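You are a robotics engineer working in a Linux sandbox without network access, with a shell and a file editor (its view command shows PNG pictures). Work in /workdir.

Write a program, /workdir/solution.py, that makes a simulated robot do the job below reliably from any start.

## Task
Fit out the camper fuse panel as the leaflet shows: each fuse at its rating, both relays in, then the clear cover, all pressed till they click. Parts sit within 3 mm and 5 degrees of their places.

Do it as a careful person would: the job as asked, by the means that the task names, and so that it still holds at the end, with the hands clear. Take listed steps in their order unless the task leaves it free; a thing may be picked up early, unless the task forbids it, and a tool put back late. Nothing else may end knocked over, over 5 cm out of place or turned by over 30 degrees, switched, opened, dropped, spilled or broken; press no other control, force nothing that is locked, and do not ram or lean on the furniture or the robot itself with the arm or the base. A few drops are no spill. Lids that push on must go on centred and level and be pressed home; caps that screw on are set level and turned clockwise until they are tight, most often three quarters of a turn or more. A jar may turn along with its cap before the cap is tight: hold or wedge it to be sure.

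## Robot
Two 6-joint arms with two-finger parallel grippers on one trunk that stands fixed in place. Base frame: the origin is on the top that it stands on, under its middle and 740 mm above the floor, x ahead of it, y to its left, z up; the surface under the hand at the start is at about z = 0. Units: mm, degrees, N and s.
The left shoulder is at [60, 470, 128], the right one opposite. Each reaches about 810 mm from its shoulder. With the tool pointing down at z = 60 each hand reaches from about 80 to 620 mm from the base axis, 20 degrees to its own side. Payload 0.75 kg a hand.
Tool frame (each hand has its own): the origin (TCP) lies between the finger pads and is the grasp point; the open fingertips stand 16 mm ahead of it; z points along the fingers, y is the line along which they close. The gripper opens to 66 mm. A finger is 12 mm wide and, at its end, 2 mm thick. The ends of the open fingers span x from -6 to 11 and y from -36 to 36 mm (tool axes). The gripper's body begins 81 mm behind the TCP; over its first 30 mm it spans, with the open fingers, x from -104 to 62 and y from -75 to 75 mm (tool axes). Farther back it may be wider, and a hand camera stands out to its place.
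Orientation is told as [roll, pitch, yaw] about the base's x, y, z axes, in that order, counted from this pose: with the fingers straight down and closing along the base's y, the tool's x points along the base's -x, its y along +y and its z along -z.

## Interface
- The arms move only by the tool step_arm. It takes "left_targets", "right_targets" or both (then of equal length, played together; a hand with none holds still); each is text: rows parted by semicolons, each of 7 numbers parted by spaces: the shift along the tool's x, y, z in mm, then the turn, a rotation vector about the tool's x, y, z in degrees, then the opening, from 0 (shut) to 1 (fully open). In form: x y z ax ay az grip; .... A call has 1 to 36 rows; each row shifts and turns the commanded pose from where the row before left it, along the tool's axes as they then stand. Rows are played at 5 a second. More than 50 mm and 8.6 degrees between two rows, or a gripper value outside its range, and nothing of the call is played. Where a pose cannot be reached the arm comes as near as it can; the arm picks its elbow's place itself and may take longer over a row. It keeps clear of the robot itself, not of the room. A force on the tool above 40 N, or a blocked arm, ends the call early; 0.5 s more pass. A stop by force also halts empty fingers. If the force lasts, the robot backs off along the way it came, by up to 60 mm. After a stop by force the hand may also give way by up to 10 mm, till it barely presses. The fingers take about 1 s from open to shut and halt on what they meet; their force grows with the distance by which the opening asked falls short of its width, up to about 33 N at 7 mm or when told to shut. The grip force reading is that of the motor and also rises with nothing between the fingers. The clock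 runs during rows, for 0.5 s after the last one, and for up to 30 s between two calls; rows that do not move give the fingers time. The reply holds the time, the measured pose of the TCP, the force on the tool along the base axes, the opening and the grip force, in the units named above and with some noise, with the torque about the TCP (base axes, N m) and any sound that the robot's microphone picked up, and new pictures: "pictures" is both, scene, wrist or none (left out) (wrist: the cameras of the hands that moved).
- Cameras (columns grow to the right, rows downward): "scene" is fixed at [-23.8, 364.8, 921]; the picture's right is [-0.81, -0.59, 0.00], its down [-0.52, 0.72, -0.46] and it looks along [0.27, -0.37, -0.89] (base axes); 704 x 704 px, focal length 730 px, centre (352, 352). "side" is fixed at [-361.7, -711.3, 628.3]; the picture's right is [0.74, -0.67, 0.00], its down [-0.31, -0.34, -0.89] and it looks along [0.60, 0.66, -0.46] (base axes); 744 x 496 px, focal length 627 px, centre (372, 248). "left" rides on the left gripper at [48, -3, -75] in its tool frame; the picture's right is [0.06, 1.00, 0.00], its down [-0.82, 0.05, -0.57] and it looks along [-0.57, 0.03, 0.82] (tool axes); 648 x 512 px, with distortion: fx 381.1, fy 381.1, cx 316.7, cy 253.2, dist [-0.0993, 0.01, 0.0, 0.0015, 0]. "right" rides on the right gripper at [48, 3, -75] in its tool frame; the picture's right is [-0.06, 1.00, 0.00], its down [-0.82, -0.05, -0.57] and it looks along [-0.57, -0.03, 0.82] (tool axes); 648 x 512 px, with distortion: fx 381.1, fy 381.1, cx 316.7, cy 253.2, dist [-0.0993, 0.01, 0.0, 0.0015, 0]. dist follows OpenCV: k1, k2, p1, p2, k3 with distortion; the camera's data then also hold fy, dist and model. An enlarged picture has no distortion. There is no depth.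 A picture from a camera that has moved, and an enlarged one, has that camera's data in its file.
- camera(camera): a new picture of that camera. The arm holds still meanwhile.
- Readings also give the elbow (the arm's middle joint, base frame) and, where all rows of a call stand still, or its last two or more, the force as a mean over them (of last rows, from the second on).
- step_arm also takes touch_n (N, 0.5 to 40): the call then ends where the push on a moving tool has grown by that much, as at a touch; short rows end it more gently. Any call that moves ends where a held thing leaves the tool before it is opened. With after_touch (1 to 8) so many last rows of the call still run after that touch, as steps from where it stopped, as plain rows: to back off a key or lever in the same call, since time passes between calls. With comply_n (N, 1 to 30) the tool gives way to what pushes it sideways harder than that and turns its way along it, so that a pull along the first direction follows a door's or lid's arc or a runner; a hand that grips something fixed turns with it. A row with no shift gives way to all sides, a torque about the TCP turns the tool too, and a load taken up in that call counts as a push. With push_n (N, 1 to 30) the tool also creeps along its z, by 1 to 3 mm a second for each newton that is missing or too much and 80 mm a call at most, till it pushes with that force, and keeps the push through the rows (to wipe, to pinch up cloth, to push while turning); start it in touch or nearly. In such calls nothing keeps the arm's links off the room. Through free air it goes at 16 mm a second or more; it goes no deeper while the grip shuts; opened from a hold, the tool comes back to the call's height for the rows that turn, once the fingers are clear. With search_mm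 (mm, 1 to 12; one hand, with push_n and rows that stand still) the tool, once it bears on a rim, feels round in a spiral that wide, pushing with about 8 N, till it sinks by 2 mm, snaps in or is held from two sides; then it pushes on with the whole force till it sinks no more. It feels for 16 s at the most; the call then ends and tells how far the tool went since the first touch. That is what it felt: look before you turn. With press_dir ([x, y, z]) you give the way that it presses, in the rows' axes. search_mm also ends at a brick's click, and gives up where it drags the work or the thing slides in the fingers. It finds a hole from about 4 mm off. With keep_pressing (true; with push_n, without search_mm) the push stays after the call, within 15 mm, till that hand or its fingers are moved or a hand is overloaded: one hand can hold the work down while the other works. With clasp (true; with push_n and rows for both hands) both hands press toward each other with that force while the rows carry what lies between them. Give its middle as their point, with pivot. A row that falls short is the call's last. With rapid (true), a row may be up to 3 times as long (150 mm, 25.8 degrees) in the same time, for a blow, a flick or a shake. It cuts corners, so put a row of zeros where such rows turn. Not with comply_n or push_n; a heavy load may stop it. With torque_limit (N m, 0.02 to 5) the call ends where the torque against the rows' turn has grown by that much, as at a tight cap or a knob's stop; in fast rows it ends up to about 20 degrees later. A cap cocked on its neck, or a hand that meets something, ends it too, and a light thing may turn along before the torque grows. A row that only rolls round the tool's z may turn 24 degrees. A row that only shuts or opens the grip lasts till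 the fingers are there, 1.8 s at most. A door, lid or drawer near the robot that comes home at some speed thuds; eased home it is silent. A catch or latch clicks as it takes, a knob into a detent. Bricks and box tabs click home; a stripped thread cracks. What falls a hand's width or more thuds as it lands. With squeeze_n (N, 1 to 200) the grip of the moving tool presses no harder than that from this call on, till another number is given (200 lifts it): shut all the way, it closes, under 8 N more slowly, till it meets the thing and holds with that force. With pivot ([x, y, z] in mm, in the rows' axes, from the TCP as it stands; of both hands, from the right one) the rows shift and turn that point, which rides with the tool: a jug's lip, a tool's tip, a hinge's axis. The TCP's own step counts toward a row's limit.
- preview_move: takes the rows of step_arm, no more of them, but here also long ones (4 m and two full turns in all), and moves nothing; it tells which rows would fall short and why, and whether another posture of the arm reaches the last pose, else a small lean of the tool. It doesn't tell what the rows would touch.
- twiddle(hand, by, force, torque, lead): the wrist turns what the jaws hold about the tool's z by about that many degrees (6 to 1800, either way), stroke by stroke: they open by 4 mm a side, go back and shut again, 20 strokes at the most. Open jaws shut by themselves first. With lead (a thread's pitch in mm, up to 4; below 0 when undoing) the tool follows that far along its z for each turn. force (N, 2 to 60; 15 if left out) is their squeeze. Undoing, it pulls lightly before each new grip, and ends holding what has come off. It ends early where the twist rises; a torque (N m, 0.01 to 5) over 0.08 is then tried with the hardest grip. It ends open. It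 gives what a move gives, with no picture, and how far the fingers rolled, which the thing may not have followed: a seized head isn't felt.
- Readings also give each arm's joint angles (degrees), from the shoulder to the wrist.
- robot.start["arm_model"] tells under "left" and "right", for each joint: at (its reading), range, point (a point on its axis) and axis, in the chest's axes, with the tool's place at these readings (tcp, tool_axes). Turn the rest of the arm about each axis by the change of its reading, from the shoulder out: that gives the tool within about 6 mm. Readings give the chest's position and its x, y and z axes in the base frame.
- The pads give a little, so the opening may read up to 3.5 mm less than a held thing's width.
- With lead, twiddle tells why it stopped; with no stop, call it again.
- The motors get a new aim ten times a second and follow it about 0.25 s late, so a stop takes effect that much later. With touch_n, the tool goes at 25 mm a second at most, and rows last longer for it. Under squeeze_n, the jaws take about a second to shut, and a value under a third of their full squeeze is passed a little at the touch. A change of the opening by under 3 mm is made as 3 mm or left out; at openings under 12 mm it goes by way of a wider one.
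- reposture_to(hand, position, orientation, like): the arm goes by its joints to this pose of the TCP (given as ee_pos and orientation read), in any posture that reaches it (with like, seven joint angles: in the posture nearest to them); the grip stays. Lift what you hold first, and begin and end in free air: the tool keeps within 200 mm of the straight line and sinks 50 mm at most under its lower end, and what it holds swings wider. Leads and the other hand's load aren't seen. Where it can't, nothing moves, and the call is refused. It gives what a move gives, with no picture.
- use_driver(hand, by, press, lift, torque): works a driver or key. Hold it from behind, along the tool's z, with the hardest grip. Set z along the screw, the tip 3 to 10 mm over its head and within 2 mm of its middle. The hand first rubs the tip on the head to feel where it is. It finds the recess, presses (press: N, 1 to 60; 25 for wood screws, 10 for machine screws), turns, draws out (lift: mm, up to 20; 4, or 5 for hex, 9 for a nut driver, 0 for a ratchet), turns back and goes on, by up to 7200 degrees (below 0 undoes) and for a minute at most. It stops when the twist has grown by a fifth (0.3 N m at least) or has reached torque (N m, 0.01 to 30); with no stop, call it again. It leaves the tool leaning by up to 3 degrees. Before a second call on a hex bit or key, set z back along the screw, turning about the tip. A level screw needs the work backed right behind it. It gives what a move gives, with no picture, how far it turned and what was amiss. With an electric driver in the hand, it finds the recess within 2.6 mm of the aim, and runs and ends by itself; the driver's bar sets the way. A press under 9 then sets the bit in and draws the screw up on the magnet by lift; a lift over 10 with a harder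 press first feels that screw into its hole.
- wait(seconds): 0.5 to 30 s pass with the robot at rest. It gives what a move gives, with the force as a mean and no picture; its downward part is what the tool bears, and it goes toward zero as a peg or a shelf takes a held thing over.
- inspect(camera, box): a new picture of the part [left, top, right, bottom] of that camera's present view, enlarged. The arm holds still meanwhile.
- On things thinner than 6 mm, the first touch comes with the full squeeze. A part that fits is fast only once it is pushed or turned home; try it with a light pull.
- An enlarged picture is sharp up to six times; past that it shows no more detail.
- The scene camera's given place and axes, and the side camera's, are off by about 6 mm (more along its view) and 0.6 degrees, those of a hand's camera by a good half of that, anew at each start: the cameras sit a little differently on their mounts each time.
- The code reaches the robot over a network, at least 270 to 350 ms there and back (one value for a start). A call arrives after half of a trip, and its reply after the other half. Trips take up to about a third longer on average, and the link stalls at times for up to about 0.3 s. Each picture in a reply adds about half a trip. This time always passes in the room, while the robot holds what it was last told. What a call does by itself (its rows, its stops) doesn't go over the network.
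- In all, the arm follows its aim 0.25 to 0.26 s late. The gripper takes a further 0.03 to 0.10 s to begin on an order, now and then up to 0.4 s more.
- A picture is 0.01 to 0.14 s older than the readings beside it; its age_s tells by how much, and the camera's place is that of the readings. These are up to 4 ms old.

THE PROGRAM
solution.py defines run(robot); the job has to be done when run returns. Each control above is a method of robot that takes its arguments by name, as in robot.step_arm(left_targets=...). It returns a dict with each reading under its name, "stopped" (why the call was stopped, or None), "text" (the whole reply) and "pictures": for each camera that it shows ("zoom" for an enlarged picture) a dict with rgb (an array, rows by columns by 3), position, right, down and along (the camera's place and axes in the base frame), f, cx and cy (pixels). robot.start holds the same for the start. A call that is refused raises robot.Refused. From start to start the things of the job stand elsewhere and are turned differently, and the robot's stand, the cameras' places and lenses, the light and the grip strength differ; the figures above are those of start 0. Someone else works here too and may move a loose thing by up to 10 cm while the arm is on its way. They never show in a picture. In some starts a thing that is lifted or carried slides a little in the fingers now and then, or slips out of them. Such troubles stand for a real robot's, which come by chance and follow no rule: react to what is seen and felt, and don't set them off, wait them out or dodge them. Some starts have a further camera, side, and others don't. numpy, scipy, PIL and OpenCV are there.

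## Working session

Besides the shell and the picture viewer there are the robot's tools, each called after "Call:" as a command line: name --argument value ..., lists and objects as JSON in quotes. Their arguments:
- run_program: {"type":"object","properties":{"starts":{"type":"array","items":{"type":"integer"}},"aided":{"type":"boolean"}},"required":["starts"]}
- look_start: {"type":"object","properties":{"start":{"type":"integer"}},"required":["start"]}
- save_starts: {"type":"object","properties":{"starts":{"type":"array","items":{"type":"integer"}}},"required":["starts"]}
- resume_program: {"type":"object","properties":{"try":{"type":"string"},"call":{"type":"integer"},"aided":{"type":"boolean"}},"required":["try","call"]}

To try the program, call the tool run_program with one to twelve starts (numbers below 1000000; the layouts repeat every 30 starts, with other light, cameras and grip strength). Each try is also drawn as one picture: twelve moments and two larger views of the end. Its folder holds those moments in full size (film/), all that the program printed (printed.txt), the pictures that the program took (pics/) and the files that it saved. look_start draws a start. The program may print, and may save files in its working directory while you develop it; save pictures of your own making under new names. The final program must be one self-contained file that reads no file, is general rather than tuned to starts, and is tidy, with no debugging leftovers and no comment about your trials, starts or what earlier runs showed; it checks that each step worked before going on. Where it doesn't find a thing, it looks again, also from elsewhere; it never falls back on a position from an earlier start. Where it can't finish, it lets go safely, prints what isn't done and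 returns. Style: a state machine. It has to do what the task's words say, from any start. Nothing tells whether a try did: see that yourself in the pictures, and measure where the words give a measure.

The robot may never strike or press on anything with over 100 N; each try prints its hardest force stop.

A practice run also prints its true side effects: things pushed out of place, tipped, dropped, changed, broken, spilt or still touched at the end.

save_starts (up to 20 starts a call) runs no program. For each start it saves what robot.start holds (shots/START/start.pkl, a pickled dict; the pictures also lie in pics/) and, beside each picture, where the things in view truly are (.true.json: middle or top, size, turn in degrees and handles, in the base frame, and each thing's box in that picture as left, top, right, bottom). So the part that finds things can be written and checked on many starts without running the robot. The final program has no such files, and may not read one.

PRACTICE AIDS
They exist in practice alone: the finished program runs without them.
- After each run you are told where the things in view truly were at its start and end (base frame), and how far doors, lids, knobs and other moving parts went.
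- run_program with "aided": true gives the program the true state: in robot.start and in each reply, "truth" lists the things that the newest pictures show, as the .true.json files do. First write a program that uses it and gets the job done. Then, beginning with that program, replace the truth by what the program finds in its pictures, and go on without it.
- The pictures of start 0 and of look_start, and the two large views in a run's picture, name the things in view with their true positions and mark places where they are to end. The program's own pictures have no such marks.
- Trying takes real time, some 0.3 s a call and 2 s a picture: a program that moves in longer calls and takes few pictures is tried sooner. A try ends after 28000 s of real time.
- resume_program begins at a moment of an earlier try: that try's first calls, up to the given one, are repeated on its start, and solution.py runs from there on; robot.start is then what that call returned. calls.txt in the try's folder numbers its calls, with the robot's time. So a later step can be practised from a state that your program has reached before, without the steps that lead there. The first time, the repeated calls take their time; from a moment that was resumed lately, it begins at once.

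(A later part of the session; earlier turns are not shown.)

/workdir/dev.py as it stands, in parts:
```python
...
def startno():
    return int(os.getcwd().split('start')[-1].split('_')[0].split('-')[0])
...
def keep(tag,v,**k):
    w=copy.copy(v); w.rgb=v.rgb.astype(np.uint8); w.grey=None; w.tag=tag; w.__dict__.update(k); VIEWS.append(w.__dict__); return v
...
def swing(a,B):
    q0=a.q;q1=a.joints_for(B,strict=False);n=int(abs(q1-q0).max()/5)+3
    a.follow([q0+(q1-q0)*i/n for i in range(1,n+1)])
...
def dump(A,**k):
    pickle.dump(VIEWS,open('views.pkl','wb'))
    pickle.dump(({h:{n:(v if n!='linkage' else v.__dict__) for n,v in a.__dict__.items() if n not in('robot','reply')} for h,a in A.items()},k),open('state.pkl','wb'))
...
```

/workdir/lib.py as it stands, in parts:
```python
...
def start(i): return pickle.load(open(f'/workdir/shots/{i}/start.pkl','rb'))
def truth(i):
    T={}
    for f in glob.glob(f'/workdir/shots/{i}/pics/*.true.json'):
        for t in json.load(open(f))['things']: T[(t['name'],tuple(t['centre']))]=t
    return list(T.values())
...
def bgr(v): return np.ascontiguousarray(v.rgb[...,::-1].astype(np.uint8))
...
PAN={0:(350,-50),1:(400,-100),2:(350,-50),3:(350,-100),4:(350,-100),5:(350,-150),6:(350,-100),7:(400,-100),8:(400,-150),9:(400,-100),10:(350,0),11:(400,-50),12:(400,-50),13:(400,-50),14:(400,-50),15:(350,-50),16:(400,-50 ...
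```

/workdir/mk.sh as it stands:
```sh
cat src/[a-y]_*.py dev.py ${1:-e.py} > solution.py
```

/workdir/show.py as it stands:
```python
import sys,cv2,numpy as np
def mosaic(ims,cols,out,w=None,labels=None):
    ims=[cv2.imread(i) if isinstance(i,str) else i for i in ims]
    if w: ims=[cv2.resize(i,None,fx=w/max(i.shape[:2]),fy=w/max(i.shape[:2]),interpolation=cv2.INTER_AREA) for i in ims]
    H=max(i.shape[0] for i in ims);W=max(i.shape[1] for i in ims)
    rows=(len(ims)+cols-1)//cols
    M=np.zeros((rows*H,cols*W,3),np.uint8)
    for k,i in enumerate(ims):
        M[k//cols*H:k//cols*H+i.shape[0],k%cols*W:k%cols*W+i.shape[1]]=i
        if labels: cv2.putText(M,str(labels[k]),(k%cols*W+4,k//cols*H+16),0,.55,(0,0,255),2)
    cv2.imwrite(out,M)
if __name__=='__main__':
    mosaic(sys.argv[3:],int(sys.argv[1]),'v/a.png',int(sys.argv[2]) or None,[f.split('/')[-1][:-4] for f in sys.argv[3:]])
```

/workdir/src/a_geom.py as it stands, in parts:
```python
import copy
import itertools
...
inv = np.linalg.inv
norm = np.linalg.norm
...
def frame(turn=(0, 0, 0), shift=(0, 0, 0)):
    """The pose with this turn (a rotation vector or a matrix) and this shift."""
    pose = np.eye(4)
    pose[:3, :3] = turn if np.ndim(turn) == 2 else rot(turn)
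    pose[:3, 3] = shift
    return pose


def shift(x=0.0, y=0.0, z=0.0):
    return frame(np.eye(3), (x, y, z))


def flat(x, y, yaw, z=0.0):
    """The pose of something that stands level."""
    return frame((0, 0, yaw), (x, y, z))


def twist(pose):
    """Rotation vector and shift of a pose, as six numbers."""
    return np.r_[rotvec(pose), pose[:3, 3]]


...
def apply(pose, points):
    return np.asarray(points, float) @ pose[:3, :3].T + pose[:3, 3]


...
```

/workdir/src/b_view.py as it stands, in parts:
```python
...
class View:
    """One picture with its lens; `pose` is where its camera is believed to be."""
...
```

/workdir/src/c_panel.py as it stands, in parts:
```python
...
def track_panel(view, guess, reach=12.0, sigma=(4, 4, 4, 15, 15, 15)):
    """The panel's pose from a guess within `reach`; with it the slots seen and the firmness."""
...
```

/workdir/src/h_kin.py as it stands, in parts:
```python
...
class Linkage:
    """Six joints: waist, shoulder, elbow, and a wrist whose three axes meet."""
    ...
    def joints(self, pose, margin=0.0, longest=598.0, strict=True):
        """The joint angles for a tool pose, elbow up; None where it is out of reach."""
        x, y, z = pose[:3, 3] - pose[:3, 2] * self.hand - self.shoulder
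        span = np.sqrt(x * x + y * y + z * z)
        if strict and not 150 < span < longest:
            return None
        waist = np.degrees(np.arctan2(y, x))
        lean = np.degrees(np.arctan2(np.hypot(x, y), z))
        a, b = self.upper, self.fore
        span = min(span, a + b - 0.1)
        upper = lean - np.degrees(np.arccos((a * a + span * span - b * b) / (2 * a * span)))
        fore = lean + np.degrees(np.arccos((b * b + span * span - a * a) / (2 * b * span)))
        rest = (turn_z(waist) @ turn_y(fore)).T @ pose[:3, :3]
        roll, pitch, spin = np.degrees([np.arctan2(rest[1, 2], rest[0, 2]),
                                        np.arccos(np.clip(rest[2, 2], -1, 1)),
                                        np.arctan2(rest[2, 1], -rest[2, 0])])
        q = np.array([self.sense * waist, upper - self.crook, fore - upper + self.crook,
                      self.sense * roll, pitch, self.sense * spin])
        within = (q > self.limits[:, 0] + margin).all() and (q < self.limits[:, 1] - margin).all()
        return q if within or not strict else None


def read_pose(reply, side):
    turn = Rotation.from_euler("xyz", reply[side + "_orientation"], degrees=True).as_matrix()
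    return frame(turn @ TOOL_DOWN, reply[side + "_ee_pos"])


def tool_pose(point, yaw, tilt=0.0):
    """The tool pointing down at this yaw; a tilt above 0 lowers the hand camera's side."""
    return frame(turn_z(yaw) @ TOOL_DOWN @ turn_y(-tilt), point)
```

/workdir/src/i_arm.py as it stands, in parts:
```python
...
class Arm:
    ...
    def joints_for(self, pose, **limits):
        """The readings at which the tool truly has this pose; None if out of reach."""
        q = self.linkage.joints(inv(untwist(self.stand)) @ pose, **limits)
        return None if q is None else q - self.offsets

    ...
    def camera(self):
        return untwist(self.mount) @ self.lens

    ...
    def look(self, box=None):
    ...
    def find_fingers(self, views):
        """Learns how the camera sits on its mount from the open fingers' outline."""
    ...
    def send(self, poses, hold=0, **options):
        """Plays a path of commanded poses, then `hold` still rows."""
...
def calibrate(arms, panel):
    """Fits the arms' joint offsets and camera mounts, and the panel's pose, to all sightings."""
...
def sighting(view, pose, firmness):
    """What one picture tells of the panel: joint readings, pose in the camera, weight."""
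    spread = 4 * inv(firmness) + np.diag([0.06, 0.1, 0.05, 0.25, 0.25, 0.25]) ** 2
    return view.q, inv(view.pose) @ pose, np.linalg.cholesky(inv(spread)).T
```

View /workdir/v/a.png

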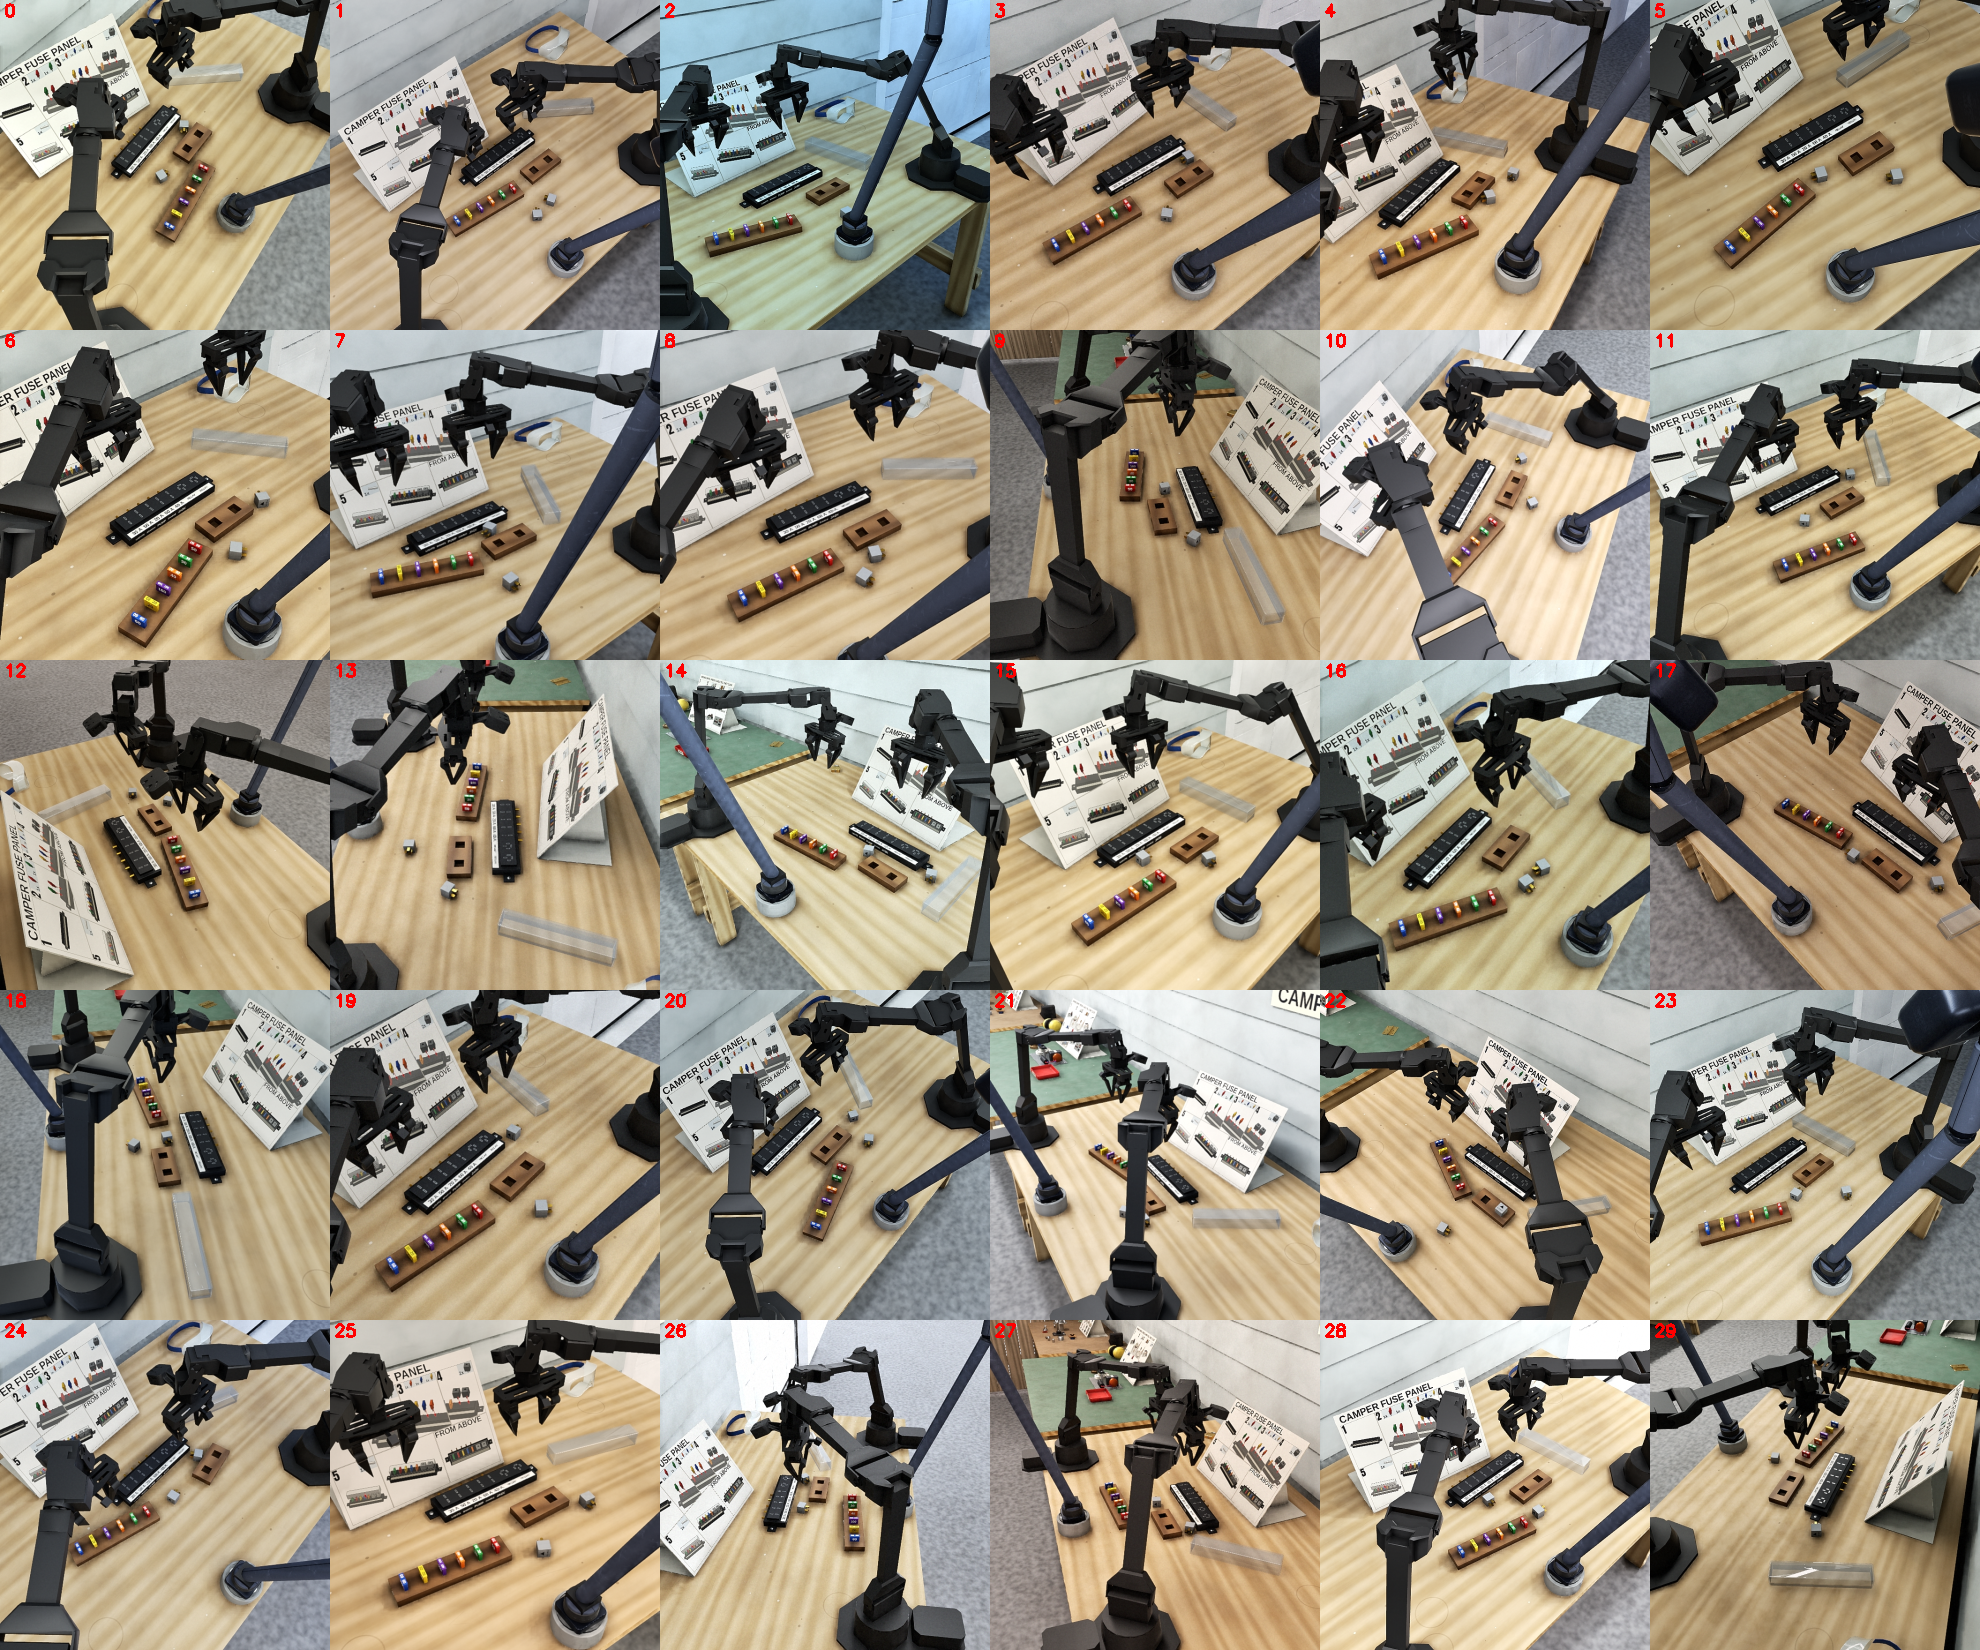

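```bash
cd /workdir; python3 - <<'EOF'
from lib import *
for i in range(0,30,3):
    s=start(i); print(i,s['left_ee_pos'],s['left_orientation'],s['right_ee_pos'],s['right_orientation'])
s=start(0)
for h in('left','right'):
    L=Linkage(s['arm_model'][h],s['chest position']); print(L.limits,L.shoulder,L.sense)
    lens=inv(read_pose(s,h))@View(s['pictures'][h]).told; print(lens)
for i in range(30):
    T=truth(i); l=[t for t in T if t['name']=='leaflet']; c=[t for t in T if 'cover' in t['name']]
    print(i,PAN[i],[(t['centre'][:2],t['yaw']) for t in l+c])
EOF
```

```text
0 [335.0, 114.9, 219.7] [0.6, 0.4, -0.1] [321.1, -149.4, 220.0] [-0.5, 0.4, 0.0]
3 [310.5, 170.7, 242.7] [0.6, 0.4, -0.1] [319.9, -151.5, 220.1] [-0.5, 0.3, 0.1]
6 [350.8, 48.2, 218.7] [0.7, 0.4, -0.1] [323.1, -266.0, 277.3] [-0.4, 0.5, 0.1]
9 [340.6, 97.5, 218.9] [0.7, 0.5, -0.1] [302.4, -184.8, 290.8] [-0.4, 0.4, 0.1]
12 [320.2, 152.7, 248.5] [0.5, 0.3, 0.0] [326.2, -138.7, 252.4] [-0.5, 0.4, 0.1]
15 [311.6, 279.8, 306.3] [0.3, 0.4, 0.0] [351.0, -51.8, 217.9] [-0.8, 0.5, 0.0]
18 [303.6, 183.1, 241.1] [0.6, 0.4, -0.1] [275.6, -89.7, 261.0] [-0.6, 0.4, 0.1]
21 [314.0, 165.0, 247.7] [0.5, 0.4, 0.0] [340.1, -97.3, 218.9] [-0.6, 0.4, 0.0]
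24 [324.9, 140.7, 220.3] [0.5, 0.4, -0.1] [320.2, -151.8, 220.0] [-0.6, 0.4, 0.0]
27 [324.1, 143.8, 220.0] [0.6, 0.4, -0.1] [339.0, -103.3, 247.7] [-0.6, 0.5, 0.0]
[[-175.  175.]
 [-104.   70.]
 [   2.  178.]
 [-175.  175.]
 [-105.  126.]
 [-175.  175.]] [ 59.9 470.  127.8] -1.0
[[  0.06  -0.82  -0.57  47.72]
 [  1.     0.05   0.03  -2.1 ]
 [ -0.    -0.57   0.82 -74.59]
 [  0.     0.     0.     1.  ]]
[[-175.  175.]
 [-104.   70.]
 [   2.  178.]
 [-175.  175.]
 [-105.  126.]
 [-175.  175.]] [  59.9 -470.   127.8] 1.0
[[ -0.06  -0.82  -0.57  48.12]
 [  1.    -0.05  -0.03   3.55]
 [ -0.    -0.57   0.82 -74.4 ]
 [  0.     0.     0.     1.  ]]
0 (350, -50) [([569.0, 12.0], -104.0), ([339.0, -370.0], -139.0)]
1 (400, -100) [([567.0, 83.0], -87.0), ([407.0, -389.0], -126.0)]
2 (350, -50) [([589.0, -21.0], -87.0), ([364.0, -304.0], 11.0)]
3 (350, -100) [([572.0, -43.0], -77.0), ([428.0, -399.0], 5.0)]
4 (350, -100) [([499.0, -60.0], -92.0), ([358.0, -346.0], 12.0)]
5 (350, -150) [([567.0, -15.0], -76.0), ([463.0, -442.0], 96.0)]
6 (350, -100) [([589.0, -8.0], -80.0), ([384.0, -402.0], -142.0)]
7 (400, -100) [([583.0, -53.0], -85.0), ([389.0, -368.0], 156.0)]
8 (400, -150) [([584.0, 13.0], -81.0), ([366.0, -480.0], 59.0)]
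9 (400, -100) [([622.0, -70.0], -82.0), ([439.0, -407.0], -89.0)]
10 (350, 0) [([614.0, 108.0], -88.0), ([306.0, -320.0], 0.0)]
11 (400, -50) [([572.0, 117.0], -88.0), ([372.0, -347.0], 150.0)]
12 (400, -50) [([626.0, 81.0], -93.0), ([478.0, -305.0], -170.0)]
13 (400, -50) [([602.0, 63.0], -99.0), ([492.0, -367.0], -19.0)]
14 (400, -50) [([610.0, 16.0], -97.0), ([365.0, -294.0], 1.0)]
15 (350, -50) [([506.0, -26.0], -84.0), ([319.0, -329.0], 3.0)]
16 (400, -50) [([616.0, -99.0], -88.0), ([344.0, -401.0], -28.0)]
17 (400, 0) [([609.0, 56.0], -103.0), ([357.0, -319.0], 163.0)]
18 (400, -100) [([632.0, 60.0], -77.0), ([284.0, -422.0], -93.0)]
19 (350, -50) [([541.0, -37.0], -86.0), ([435.0, -378.0], 164.0)]
20 (400, 0) [([570.0, 11.0], -94.0), ([387.0, -332.0], 148.0)]
21 (400, -50) [([642.0, -20.0], -83.0), ([454.0, -341.0], 150.0)]
22 (400, -50) [([584.0, 48.0], -99.0), ([419.0, -310.0], -37.0)]
23 (400, -150) [([621.0, -233.0], -90.0), ([364.0, -367.0], -176.0)]
24 (400, -100) [([669.0, -21.0], -89.0), ([433.0, -383.0], -110.0)]
25 (400, -50) [([553.0, 61.0], -90.0), ([373.0, -380.0], -103.0)]
26 (400, 0) [([635.0, 141.0], -98.0), ([319.0, -326.0], -66.0)]
27 (400, 0) [([618.0, 47.0], -86.0), ([408.0, -285.0], 141.0)]
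28 (400, -100) [([585.0, 14.0], -99.0), ([328.0, -338.0], 9.0)]
29 (400, -50) [([633.0, 51.0], -91.0), ([486.0, -368.0], -160.0)]
```

```bash
cd /workdir; cat > src/j_room.py <<'EOF'

# ---------------------------------------------------------------------------
# Keeping clear: the hand as points, and what stands in the room as blocks
# ---------------------------------------------------------------------------
# Sections of a finger: z, its x from and to, its thickness, and the room it is given.
FINGER_SECTIONS = [(16, -3, 11.5, 2, 0), (10, -6, 12, 4.7, 0), (2, -8, 13, 8.2, 0.5),
                   (-8, -11, 14, 12.5, 1), (-20, -16, 16, 18, 2), (-35, -22, 18, 24, 3),
                   (-52, -28, 22, 32, 4), (-68, -35, 22, 40, 5)]
PAD = np.array([4.9, 0.0, 8.0])
FINGERTIP = np.array([4.9, 0.0, 16.0])


def surface_points(low, high, spacing):
    axes = [np.linspace(a, b, int((b - a) / spacing) + 2) for a, b in zip(low, high)]
    points = np.array(list(itertools.product(*axes)))
    return points[((points == low) | (points == high)).any(axis=1)]


@functools.lru_cache(maxsize=None)
def hand_points(opening):
    """Points on the hand in the tool's axes, each with the room it needs as a fourth number."""
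    fingers = [(x, side * (opening / 2 + y), z, room)
               for z, back, front, thickness, room in FINGER_SECTIONS for side in (-1, 1)
               for x in np.linspace(back, front, 3) for y in (0, thickness)]
    body = np.vstack([surface_points((-104, -75, -111), (62, 75, -81), 31),
                      surface_points((-104, -35, -160), (62, 35, -130), 60),
                      surface_points((-35, -35, -235), (35, 35, -190), 80)])
    return np.vstack([fingers, np.c_[body, np.full(len(body), 7.0)]])


class Blocks:
    """Obstacles, each given by a pose and its low and high corner."""

    def __init__(self, blocks):
        poses, low, high = (np.array(column, float) for column in zip(*blocks))
        self.turns = poses[:, :3, :3]
        self.middles = poses[:, :3, 3] + np.einsum("nij,nj->ni", self.turns, (low + high) / 2)
        self.halves = (high - low) / 2

    def gaps(self, points):
        """Each point's distance from the nearest block; below 0 inside one."""
        beyond = abs((points - self.middles[:, None]) @ self.turns) - self.halves[:, None]
        return (norm(np.maximum(beyond, 0), axis=2) + np.minimum(beyond.max(axis=2), 0)).min(0)

    def room_for(self, pose, points):
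        return (self.gaps(apply(pose, points[:, :3])) - points[:, 3]).min()
EOF
sed -i 's/^import copy$/import copy\nimport functools/' src/a_geom.py
python3 - <<'EOF'
import re
s=open('/workdir/src/h_kin.py').read()
s=s.replace("span = min(span, a + b - 0.1)","span = min(span, a + b - 3)")
open('/workdir/src/h_kin.py','w').write(s)
EOF
cat >> dev.py <<'EOF'
def aim(a,point,dist,yaw,tilt,pixel=(-.0,-.36)):
    T=tool_pose([0,0,0],yaw,tilt); C=T@a.camera; ray=np.r_[pixel,1]; ray=C[:3,:3]@ray/norm(ray)
    return shift(*(np.array(point)-ray*dist-C[:3,3]))@T
def bestaim(a,point,dist,yaws=range(-180,180,30),tilts=(0,15,30,-15),ok=lambda T:True):
    c=[]
    for y in yaws:
        for t in tilts:
            T=aim(a,point,dist,y,t); q=a.joints_for(T,margin=5,longest=590)
            if q is not None and ok(T): c.append((abs(q-a.q).max()+abs(t)*2,T))
    return min(c,key=lambda x:x[0])[1] if c else None
def parkpose(a):
    s=1 if a.side=='left' else -1
    return tool_pose([300,s*470,260],0)
EOF
cat > e.py <<'EOF'
def run(robot):
    A={h:Arm(robot,h) for h in('left','right')}; panel=flat(*PAN[startno()%30],0); px,py=panel[:2,3]
    T=truth_all(robot)
    lf=[t for t in T if t['name']=='leaflet'][0]
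    B=Blocks([(flat(*lf['centre'][:2],lf['yaw']+90)@shift(-96.5)@frame((0,26.6,0)),(-10,-220,0),(150,220,300)),(np.eye(4),(-900,-900,-100),(900,900,55)),(np.eye(4),(-50,-50,0),(50,50,900))])
    ok=lambda P:B.room_for(P,hand_points(66))>10
    for h in('left','right'): swing(A[h],parkpose(A[h]))
    keep('scene',View(robot.camera(camera='scene')['pictures']['scene']),side='scene')
    for h in('left','right'):
        a=A[h]; s=1 if h=='left' else -1; vs=[]
        y=200 if s>0 else -270
        poses=[tool_pose([260,y,300],0,-15),tool_pose([325,y,310],0,0)]
        for yaw,tilt,dy,d in((-s*90,0,50,230),(-s*70,25,30,200),(0,20,20,230),(s*60,-15,60,220)):
            P=None
            for sh in (0,40,80,120):
                P=aim(a,(px,py+s*(dy+sh),29),d,yaw,tilt)
                if a.joints_for(P,margin=4,longest=592) is not None and ok(P): break
                P=None
            if P is None: print('no view',h,yaw)
            else: poses.append(P)
        for i,P in enumerate(poses):
            swing(a,P); v=a.look(); vs.append(v); best=None
            for dx,dy in((0,0),(0,20),(0,-20),(20,0),(-20,0),(20,20),(-20,-20),(20,-20),(-20,20)):
                x=track_panel(v,panel@shift(dx,dy),18,(8,8,8,30,30,30))
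                if x and (best is None or len(x[1])>len(best[1])): best=x
                if best and len(best[1])>=10: break
            if best and len(best[1])>=6:
                a.sightings.append(sighting(v,best[0],best[2])); e=twist(inv(panel)@best[0]); panel=calibrate(A.values(),panel); print('cal',h,len(best[1]),e)
            else: print('cal fail',h,i)
            keep('high' if i<2 else 'cal',v,side=h)
        a.find_fingers(vs); panel=calibrate(A.values(),panel); print(h,a.offsets,a.mount,twist(panel))
        if h=='left':
            for n in('yellow','green'):
                f=[t for t in T if n in t['name']][0]; P=bestaim(a,f['centre'],170,ok=ok)
                if P is not None: swing(a,P); keep('fuse',a.look(),side=h)
            swing(a,parkpose(a))
    for t in T:
        if t['name']=='cube relay':
            P=bestaim(a,t['centre'],170,ok=ok)
            if P is not None: swing(a,P); keep('relay',a.look(),side=h); keep('relayz',a.look([210,20,430,200]),side=h)
    c=[t for t in T if 'cover' in t['name']][0]
    for d,ys in((300,(0,180)),(220,(90,-90))):
        P=bestaim(a,c['centre'],d,yaws=[c['yaw']+90+y for y in ys],ok=ok)
        if P is not None: swing(a,P); keep('cover',a.look(),side=h)
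    a.send([],1)
    dump(A,panel=panel,T=T)
def truth_all(robot):
    import glob,json
    T={}
    for f in glob.glob(f'/workdir/shots/{startno()%30}/pics/*.true.json'):
        for t in json.load(open(f))['things']: T[(t['name'],tuple(t['centre']))]=t
    return list(T.values())
EOF
sh mk.sh
```

```text
(no output)
```

Call:
run_program --starts '[2,9,22,57,48]' --aided true

```text
start 2: the program ran to its end; ended at 90 s after 43 calls; force stops 0; side effects: none; picture: runs/015_start2/film.png
truly, at the start (base frame, mm): blue blade fuse middle [242.0, 257.0, 24.0], turned -109.0 degrees; yellow blade fuse middle [229.0, 219.0, 24.0], turned -109.0 degrees; orange blade fuse middle [203.0, 143.0, 24.0], turned -109.0 degrees; green blade fuse middle [189.0, 106.0, 24.0], turned -109.0 degrees; red blade fuse middle [176.0, 68.0, 24.0], turned -109.0 degrees; cube relay middle [98.0, -79.0, 14.0], turned 173.0 degrees; cube relay middle [178.0, -279.0, 14.0], turned 57.0 degrees; clear fuse cover middle [364.0, -304.0, 20.0], turned 11.0 degrees; relay holder middle [225.0, -125.0, 10.0], turned -90.0 degrees; purple blade fuse middle [216.0, 181.0, 24.0], turned -109.0 degrees; fuse holder middle [209.0, 162.0, 10.0], turned -109.0 degrees; leaflet middle [589.0, -21.0, 133.0], turned -87.0 degrees; padlock middle [640.0, 470.0, 8.0], turned -50.0 degrees
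truly, at the end (base frame, mm): blue blade fuse middle [242.0, 257.0, 24.0], turned -109.0 degrees; yellow blade fuse middle [229.0, 219.0, 24.0], turned -109.0 degrees; orange blade fuse middle [203.0, 143.0, 24.0], turned -109.0 degrees; green blade fuse middle [189.0, 106.0, 24.0], turned -109.0 degrees; red blade fuse middle [176.0, 68.0, 24.0], turned -109.0 degrees; cube relay middle [98.0, -79.0, 14.0], turned 173.0 degrees; cube relay middle [178.0, -279.0, 14.0], turned 57.0 degrees; clear fuse cover middle [364.0, -304.0, 20.0], turned 11.0 degrees; relay holder middle [225.0, -125.0, 10.0], turned -90.0 degrees; safety goggles middle [620.0, -550.0, 37.0], turned -76.0 degrees; leaflet middle [589.0, -21.0, 133.0], turned -87.0 degrees; purple blade fuse middle [216.0, 181.0, 24.0], turned -109.0 degrees; fuse holder middle [209.0, 162.0, 10.0], turned -109.0 degrees
cal fail left 0
cal left 10 [ -0.36   2.26   0.02 -17.78   0.88   9.79]
cal left 18 [-0.46  0.12  0.08  0.49  1.34  0.01]
cal left 16 [ 0.    0.67  0.07 -0.72  0.19 -0.08]
cal left 18 [ 0.11 -0.06 -0.09  1.46 -0.74  0.86]
cal left 8 [ 0.04  0.28 -0.07 -0.5  -0.97  0.21]
left [-0.    0.46 -0.12 -2.57 -1.42 -0.5 ] [ 0.28  0.11 -0.53 -1.02  1.42  3.56] [  0.     0.     0.74 360.18 -43.51   0.  ]
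cal fail right 0
cal right 18 [-1.25 -3.71 -2.01 16.7  -9.75 -3.36]
cal right 18 [ 0.75 -2.69  0.35 -6.54  8.61 -1.81]
cal right 13 [-0.09  0.43 -0.02  0.59  1.23  0.38]
cal right 18 [ 0.14 -0.15 -0.01  1.84 -0.33 -0.07]
cal right 10 [-0.27 -0.33  0.06  0.15  0.01 -0.28]
right [-1.41  0.06  0.03  2.7   2.33 -1.08] [-0.19 -0.07 -0.01  4.48  0.46 -3.98] [  0.     0.    -0.82 346.05 -51.15   0.  ]

start 9: the program ran to its end; ended at 97 s after 43 calls; force stops 0; side effects: none; picture: runs/015_start9/film.png
truly, at the start (base frame, mm): blue blade fuse middle [239.0, 134.0, 24.0], turned -101.0 degrees; yellow blade fuse middle [231.0, 95.0, 24.0], turned -101.0 degrees; orange blade fuse middle [217.0, 16.0, 24.0], turned -101.0 degrees; green blade fuse middle [209.0, -23.0, 24.0], turned -101.0 degrees; red blade fuse middle [202.0, -63.0, 24.0], turned -101.0 degrees; cube relay middle [305.0, -53.0, 14.0], turned 97.0 degrees; cube relay middle [335.0, -275.0, 14.0], turned 136.0 degrees; clear fuse cover middle [439.0, -407.0, 20.0], turned -89.0 degrees; purple blade fuse middle [224.0, 55.0, 24.0], turned -101.0 degrees; fuse holder middle [220.0, 36.0, 10.0], turned -101.0 degrees; relay holder middle [275.0, -175.0, 10.0], turned -90.0 degrees; leaflet middle [622.0, -70.0, 133.0], turned -82.0 degrees
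truly, at the end (base frame, mm): blue blade fuse middle [239.0, 134.0, 24.0], turned -101.0 degrees; yellow blade fuse middle [231.0, 95.0, 24.0], turned -101.0 degrees; orange blade fuse middle [217.0, 16.0, 24.0], turned -101.0 degrees; green blade fuse middle [209.0, -23.0, 24.0], turned -101.0 degrees; red blade fuse middle [202.0, -63.0, 24.0], turned -101.0 degrees; cube relay middle [305.0, -53.0, 14.0], turned 97.0 degrees; cube relay middle [335.0, -275.0, 14.0], turned 136.0 degrees; clear fuse cover middle [439.0, -407.0, 20.0], turned -89.0 degrees; safety goggles middle [670.0, -600.0, 37.0], turned -76.0 degrees; relay holder middle [275.0, -175.0, 10.0], turned -90.0 degrees; leaflet middle [622.0, -70.0, 133.0], turned -82.0 degrees
cal fail left 0
cal left 8 [ 0.85 -2.64  0.9  12.58  5.5   6.62]
cal left 18 [-0.37  0.16  0.02  1.58 -4.37 -0.32]
cal left 12 [-0.03  0.74  0.1  -1.62  1.05 -1.4 ]
cal left 14 [ 0.08 -0.46 -0.05  0.56 -0.01 -0.15]
cal fail left 5
left [-0.01  0.   -0.05  1.27  0.94 -0.08] [ 0.15  0.24  0.39 -0.5  -2.98  3.94] [   0.      0.     -0.13  394.23 -102.76    0.  ]
cal right 8 [ 0.5  -0.6  -1.14  9.88 -2.6   0.14]
cal right 18 [ 0.33  0.46 -0.13  0.2   1.61  0.99]
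cal right 17 [ 0.79  0.24 -0.08  1.63  4.62  0.51]
cal right 14 [ 0.02  0.48  0.12 -0.66  0.35 -0.35]
cal right 18 [ 0.07  0.11  0.05  0.57 -0.18  0.24]
cal right 10 [-0.08 -0.02  0.01 -0.73  0.3  -0.42]
right [ 0.51  0.41 -0.11 -0.87  0.01 -1.57] [-0.21  0.33  0.14  1.37  3.4  -2.45] [  0.     0.     0.3  398.94 -99.45   0.  ]

start 22: the program ran to its end; ended at 94 s after 43 calls; force stops 0; side effects: none; picture: runs/015_start22/film.png
truly, at the start (base frame, mm): blue blade fuse middle [331.0, 178.0, 24.0], turned -114.0 degrees; yellow blade fuse middle [315.0, 141.0, 24.0], turned -114.0 degrees; orange blade fuse middle [283.0, 68.0, 24.0], turned -114.0 degrees; green blade fuse middle [267.0, 31.0, 24.0], turned -114.0 degrees; red blade fuse middle [251.0, -6.0, 24.0], turned -114.0 degrees; cube relay middle [119.0, -68.0, 14.0], turned -74.0 degrees; cube relay middle [275.0, -157.0, 27.0], turned -90.0 degrees; clear fuse cover middle [419.0, -310.0, 20.0], turned -37.0 degrees; purple blade fuse middle [299.0, 104.0, 24.0], turned -114.0 degrees; fuse holder middle [291.0, 86.0, 10.0], turned -114.0 degrees; relay holder middle [275.0, -125.0, 10.0], turned -90.0 degrees; leaflet middle [584.0, 48.0, 133.0], turned -99.0 degrees
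truly, at the end (base frame, mm): blue blade fuse middle [331.0, 178.0, 24.0], turned -114.0 degrees; yellow blade fuse middle [315.0, 141.0, 24.0], turned -114.0 degrees; orange blade fuse middle [283.0, 68.0, 24.0], turned -114.0 degrees; green blade fuse middle [267.0, 31.0, 24.0], turned -114.0 degrees; red blade fuse middle [251.0, -6.0, 24.0], turned -114.0 degrees; cube relay middle [119.0, -68.0, 14.0], turned -74.0 degrees; cube relay middle [275.0, -157.0, 27.0], turned -90.0 degrees; clear fuse cover middle [419.0, -310.0, 20.0], turned -37.0 degrees; relay holder middle [275.0, -125.0, 10.0], turned -90.0 degrees; safety goggles middle [670.0, -550.0, 37.0], turned -76.0 degrees; leaflet middle [584.0, 48.0, 133.0], turned -99.0 degrees; purple blade fuse middle [299.0, 104.0, 24.0], turned -114.0 degrees
cal fail left 0
cal left 10 [ -3.71   0.15   1.13  -5.55 -25.25  16.87]
cal left 18 [-2.01 -0.29 -0.25  2.01  0.15 -1.8 ]
cal left 16 [-0.06  0.83 -0.03 -1.51 -2.79  0.08]
cal left 18 [ 0.16  0.06  0.1   2.65 -1.38  0.9 ]
cal left 6 [ 0.25  0.1  -0.02 -0.42  0.89 -0.11]
left [-0.01  0.71  0.02 -3.24  2.19 -1.39] [ 0.28 -0.18 -0.25 -0.7   2.57 -5.02] [  0.     0.     0.81 400.48 -42.06   0.  ]
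cal fail right 0
cal right 16 [-0.29 -1.04  1.17 -9.41 -5.38  3.87]
cal right 17 [ 0.67  0.    0.06  0.98 -1.91 -4.57]
cal right 12 [ 0.07  0.68 -0.04  0.39  1.13 -0.01]
cal right 18 [ 0.1  -0.02 -0.03 -0.12  0.02 -0.3 ]
cal right 10 [-0.15 -0.08  0.13  0.1   0.48  0.01]
right [ 0.65  0.08  0.13 -0.22 -0.12  2.29] [-0.13  0.05  0.04  0.12 -0.26  0.41] [  0.     0.     0.37 396.06 -45.99   0.  ]

start 57: the program ran to its end; ended at 99 s after 44 calls; force stops 0; side effects: none; picture: runs/015_start57/film.png
truly, at the start (base frame, mm): blue blade fuse middle [149.0, 174.0, 24.0], turned -87.0 degrees; yellow blade fuse middle [151.0, 134.0, 24.0], turned -87.0 degrees; orange blade fuse middle [155.0, 54.0, 24.0], turned -87.0 degrees; green blade fuse middle [157.0, 14.0, 24.0], turned -87.0 degrees; red blade fuse middle [158.0, -26.0, 24.0], turned -87.0 degrees; cube relay middle [284.0, 53.0, 14.0], turned 78.0 degrees; cube relay middle [332.0, -128.0, 14.0], turned -121.0 degrees; clear fuse cover middle [408.0, -285.0, 20.0], turned 141.0 degrees; relay holder middle [275.0, -75.0, 10.0], turned -90.0 degrees; purple blade fuse middle [153.0, 94.0, 24.0], turned -87.0 degrees; fuse holder middle [154.0, 74.0, 10.0], turned -87.0 degrees; leaflet middle [618.0, 47.0, 133.0], turned -86.0 degrees
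truly, at the end (base frame, mm): blue blade fuse middle [149.0, 174.0, 24.0], turned -87.0 degrees; yellow blade fuse middle [151.0, 134.0, 24.0], turned -87.0 degrees; orange blade fuse middle [155.0, 54.0, 24.0], turned -87.0 degrees; green blade fuse middle [157.0, 14.0, 24.0], turned -87.0 degrees; red blade fuse middle [158.0, -26.0, 24.0], turned -87.0 degrees; cube relay middle [284.0, 53.0, 14.0], turned 78.0 degrees; cube relay middle [332.0, -128.0, 14.0], turned -121.0 degrees; clear fuse cover middle [408.0, -285.0, 20.0], turned 141.0 degrees; relay holder middle [275.0, -75.0, 10.0], turned -90.0 degrees; safety goggles middle [670.0, -500.0, 37.0], turned -76.0 degrees; leaflet middle [618.0, 47.0, 133.0], turned -86.0 degrees
cal fail left 0
cal left 17 [ 0.81 -1.95  0.17  4.77  2.42  8.32]
cal left 16 [ 0.71 -0.93  0.03  0.62  6.07  2.19]
cal left 16 [-0.34  0.94 -0.21 -3.81  1.95 -1.95]
cal left 18 [ 0.15 -0.19 -0.    0.72  0.6  -0.19]
cal left 6 [ 0.03  0.02 -0.   -0.16 -0.45  0.23]
left [-0.01  0.05 -0.2   1.73  0.63 -0.1 ] [-0.16  0.37 -0.05 -6.77  0.31  7.87] [  0.     0.    -0.42 394.33  -4.57   0.  ]
cal fail right 0
cal right 12 [  0.09   3.76   1.95 -29.35   2.95   2.96]
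cal right 15 [ 0.19  1.95 -0.01  9.65 -1.57 -1.45]
cal right 11 [-0.16  0.24 -0.11  1.56  1.18  0.41]
cal right 18 [-0.07 -0.86  0.17  3.14  0.76  0.73]
cal right 10 [-0.24  0.32  0.05  0.53  1.27  0.37]
right [ 2.17  0.23 -0.12 -3.59 -3.07  2.29] [-0.16 -0.02  0.14  0.01  1.28  1.04] [  0.     0.     0.59 403.63   3.8    0.  ]

start 48: the program ran to its end; ended at 97 s after 43 calls; force stops 0; side effects: none; picture: runs/015_start48/film.png
truly, at the start (base frame, mm): blue blade fuse middle [264.0, 228.0, 24.0], turned -84.0 degrees; yellow blade fuse middle [268.0, 189.0, 24.0], turned -84.0 degrees; orange blade fuse middle [277.0, 109.0, 24.0], turned -84.0 degrees; green blade fuse middle [282.0, 69.0, 24.0], turned -84.0 degrees; red blade fuse middle [286.0, 30.0, 24.0], turned -84.0 degrees; cube relay middle [197.0, -77.0, 14.0], turned 137.0 degrees; cube relay middle [301.0, -70.0, 14.0], turned -82.0 degrees; clear fuse cover middle [284.0, -422.0, 20.0], turned -93.0 degrees; relay holder middle [275.0, -175.0, 10.0], turned -90.0 degrees; purple blade fuse middle [273.0, 149.0, 24.0], turned -84.0 degrees; fuse holder middle [275.0, 129.0, 10.0], turned -84.0 degrees; leaflet middle [632.0, 60.0, 133.0], turned -77.0 degrees
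truly, at the end (base frame, mm): blue blade fuse middle [264.0, 228.0, 24.0], turned -84.0 degrees; yellow blade fuse middle [268.0, 189.0, 24.0], turned -84.0 degrees; orange blade fuse middle [277.0, 109.0, 24.0], turned -84.0 degrees; green blade fuse middle [282.0, 69.0, 24.0], turned -84.0 degrees; red blade fuse middle [286.0, 30.0, 24.0], turned -84.0 degrees; cube relay middle [197.0, -77.0, 14.0], turned 137.0 degrees; cube relay middle [301.0, -70.0, 14.0], turned -82.0 degrees; clear fuse cover middle [284.0, -422.0, 20.0], turned -93.0 degrees; relay holder middle [275.0, -175.0, 10.0], turned -90.0 degrees; purple blade fuse middle [273.0, 149.0, 24.0], turned -84.0 degrees; safety goggles middle [670.0, -600.0, 37.0], turned -76.0 degrees; fuse holder middle [275.0, 129.0, 10.0], turned -84.0 degrees
cal fail left 0
cal left 8 [-1.47 -0.47  0.89  3.42 -8.56  8.1 ]
cal left 18 [-0.86  0.96  0.17 -5.92 -5.71  1.08]
cal left 16 [ 0.26 -0.19  0.06  7.92 -0.26  0.47]
cal left 15 [ 0.07 -0.44 -0.    1.76  0.29 -0.61]
cal fail left 5
left [-0.01  0.1  -0.15 -1.96  0.41 -0.94] [-0.16  0.75 -0.38  4.17  0.26 -2.05] [  0.     0.     0.87 405.38 -94.51   0.  ]
cal right 8 [ -1.02  -3.83  -3.36   3.77 -16.08  -3.16]
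cal right 17 [-0.94 -2.31 -0.41  2.45 -0.32 -0.12]
cal right 15 [ 0.14  0.68 -0.25  4.11  0.05 -0.11]
cal right 14 [0.02 0.39 0.07 0.35 0.86 0.06]
cal right 18 [-0.08 -0.1  -0.03  0.38 -0.27 -0.22]
cal right 10 [-0.12 -0.17  0.08  0.74  0.04 -0.05]
right [-0.02 -0.15  0.31  0.42 -0.08 -2.68] [-0.22  0.01  0.   -0.08 -1.2  -1.6 ] [  0.     0.     0.04 397.44 -99.     0.  ]
```

```bash
cd /workdir; cat >> lib.py <<'EOF'
def views(run):
    out=[]
    for d in pickle.load(open(f'/workdir/runs/{run}/views.pkl','rb')):
        v=View.__new__(View); v.__dict__.update(d); v.rgb=v.rgb.astype(np.float32); v.grey=v.rgb.mean(2); out.append(v)
    return out
def state(run): return pickle.load(open(f'/workdir/runs/{run}/state.pkl','rb'))
R15=['015_start2','015_start9','015_start22','015_start57','015_start48']
EOF
python3 - <<'EOF'
from lib import *
mosaic([bgr(v) for r in R15[:4] for v in views(r) if v.tag=='high'],4,'v/a.png',500)
mosaic([bgr(v) for r in R15 for v in views(r) if v.tag in('cover',)]+[bgr(v) for r in R15[:2] for v in views(r) if v.tag in('relay',)],4,'v/b.png',500)
mosaic([bgr(v) for r in R15 for v in views(r) if v.tag in('relayz',)],4,'v/c.png',450)
EOF
```

```text
(no output)
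```

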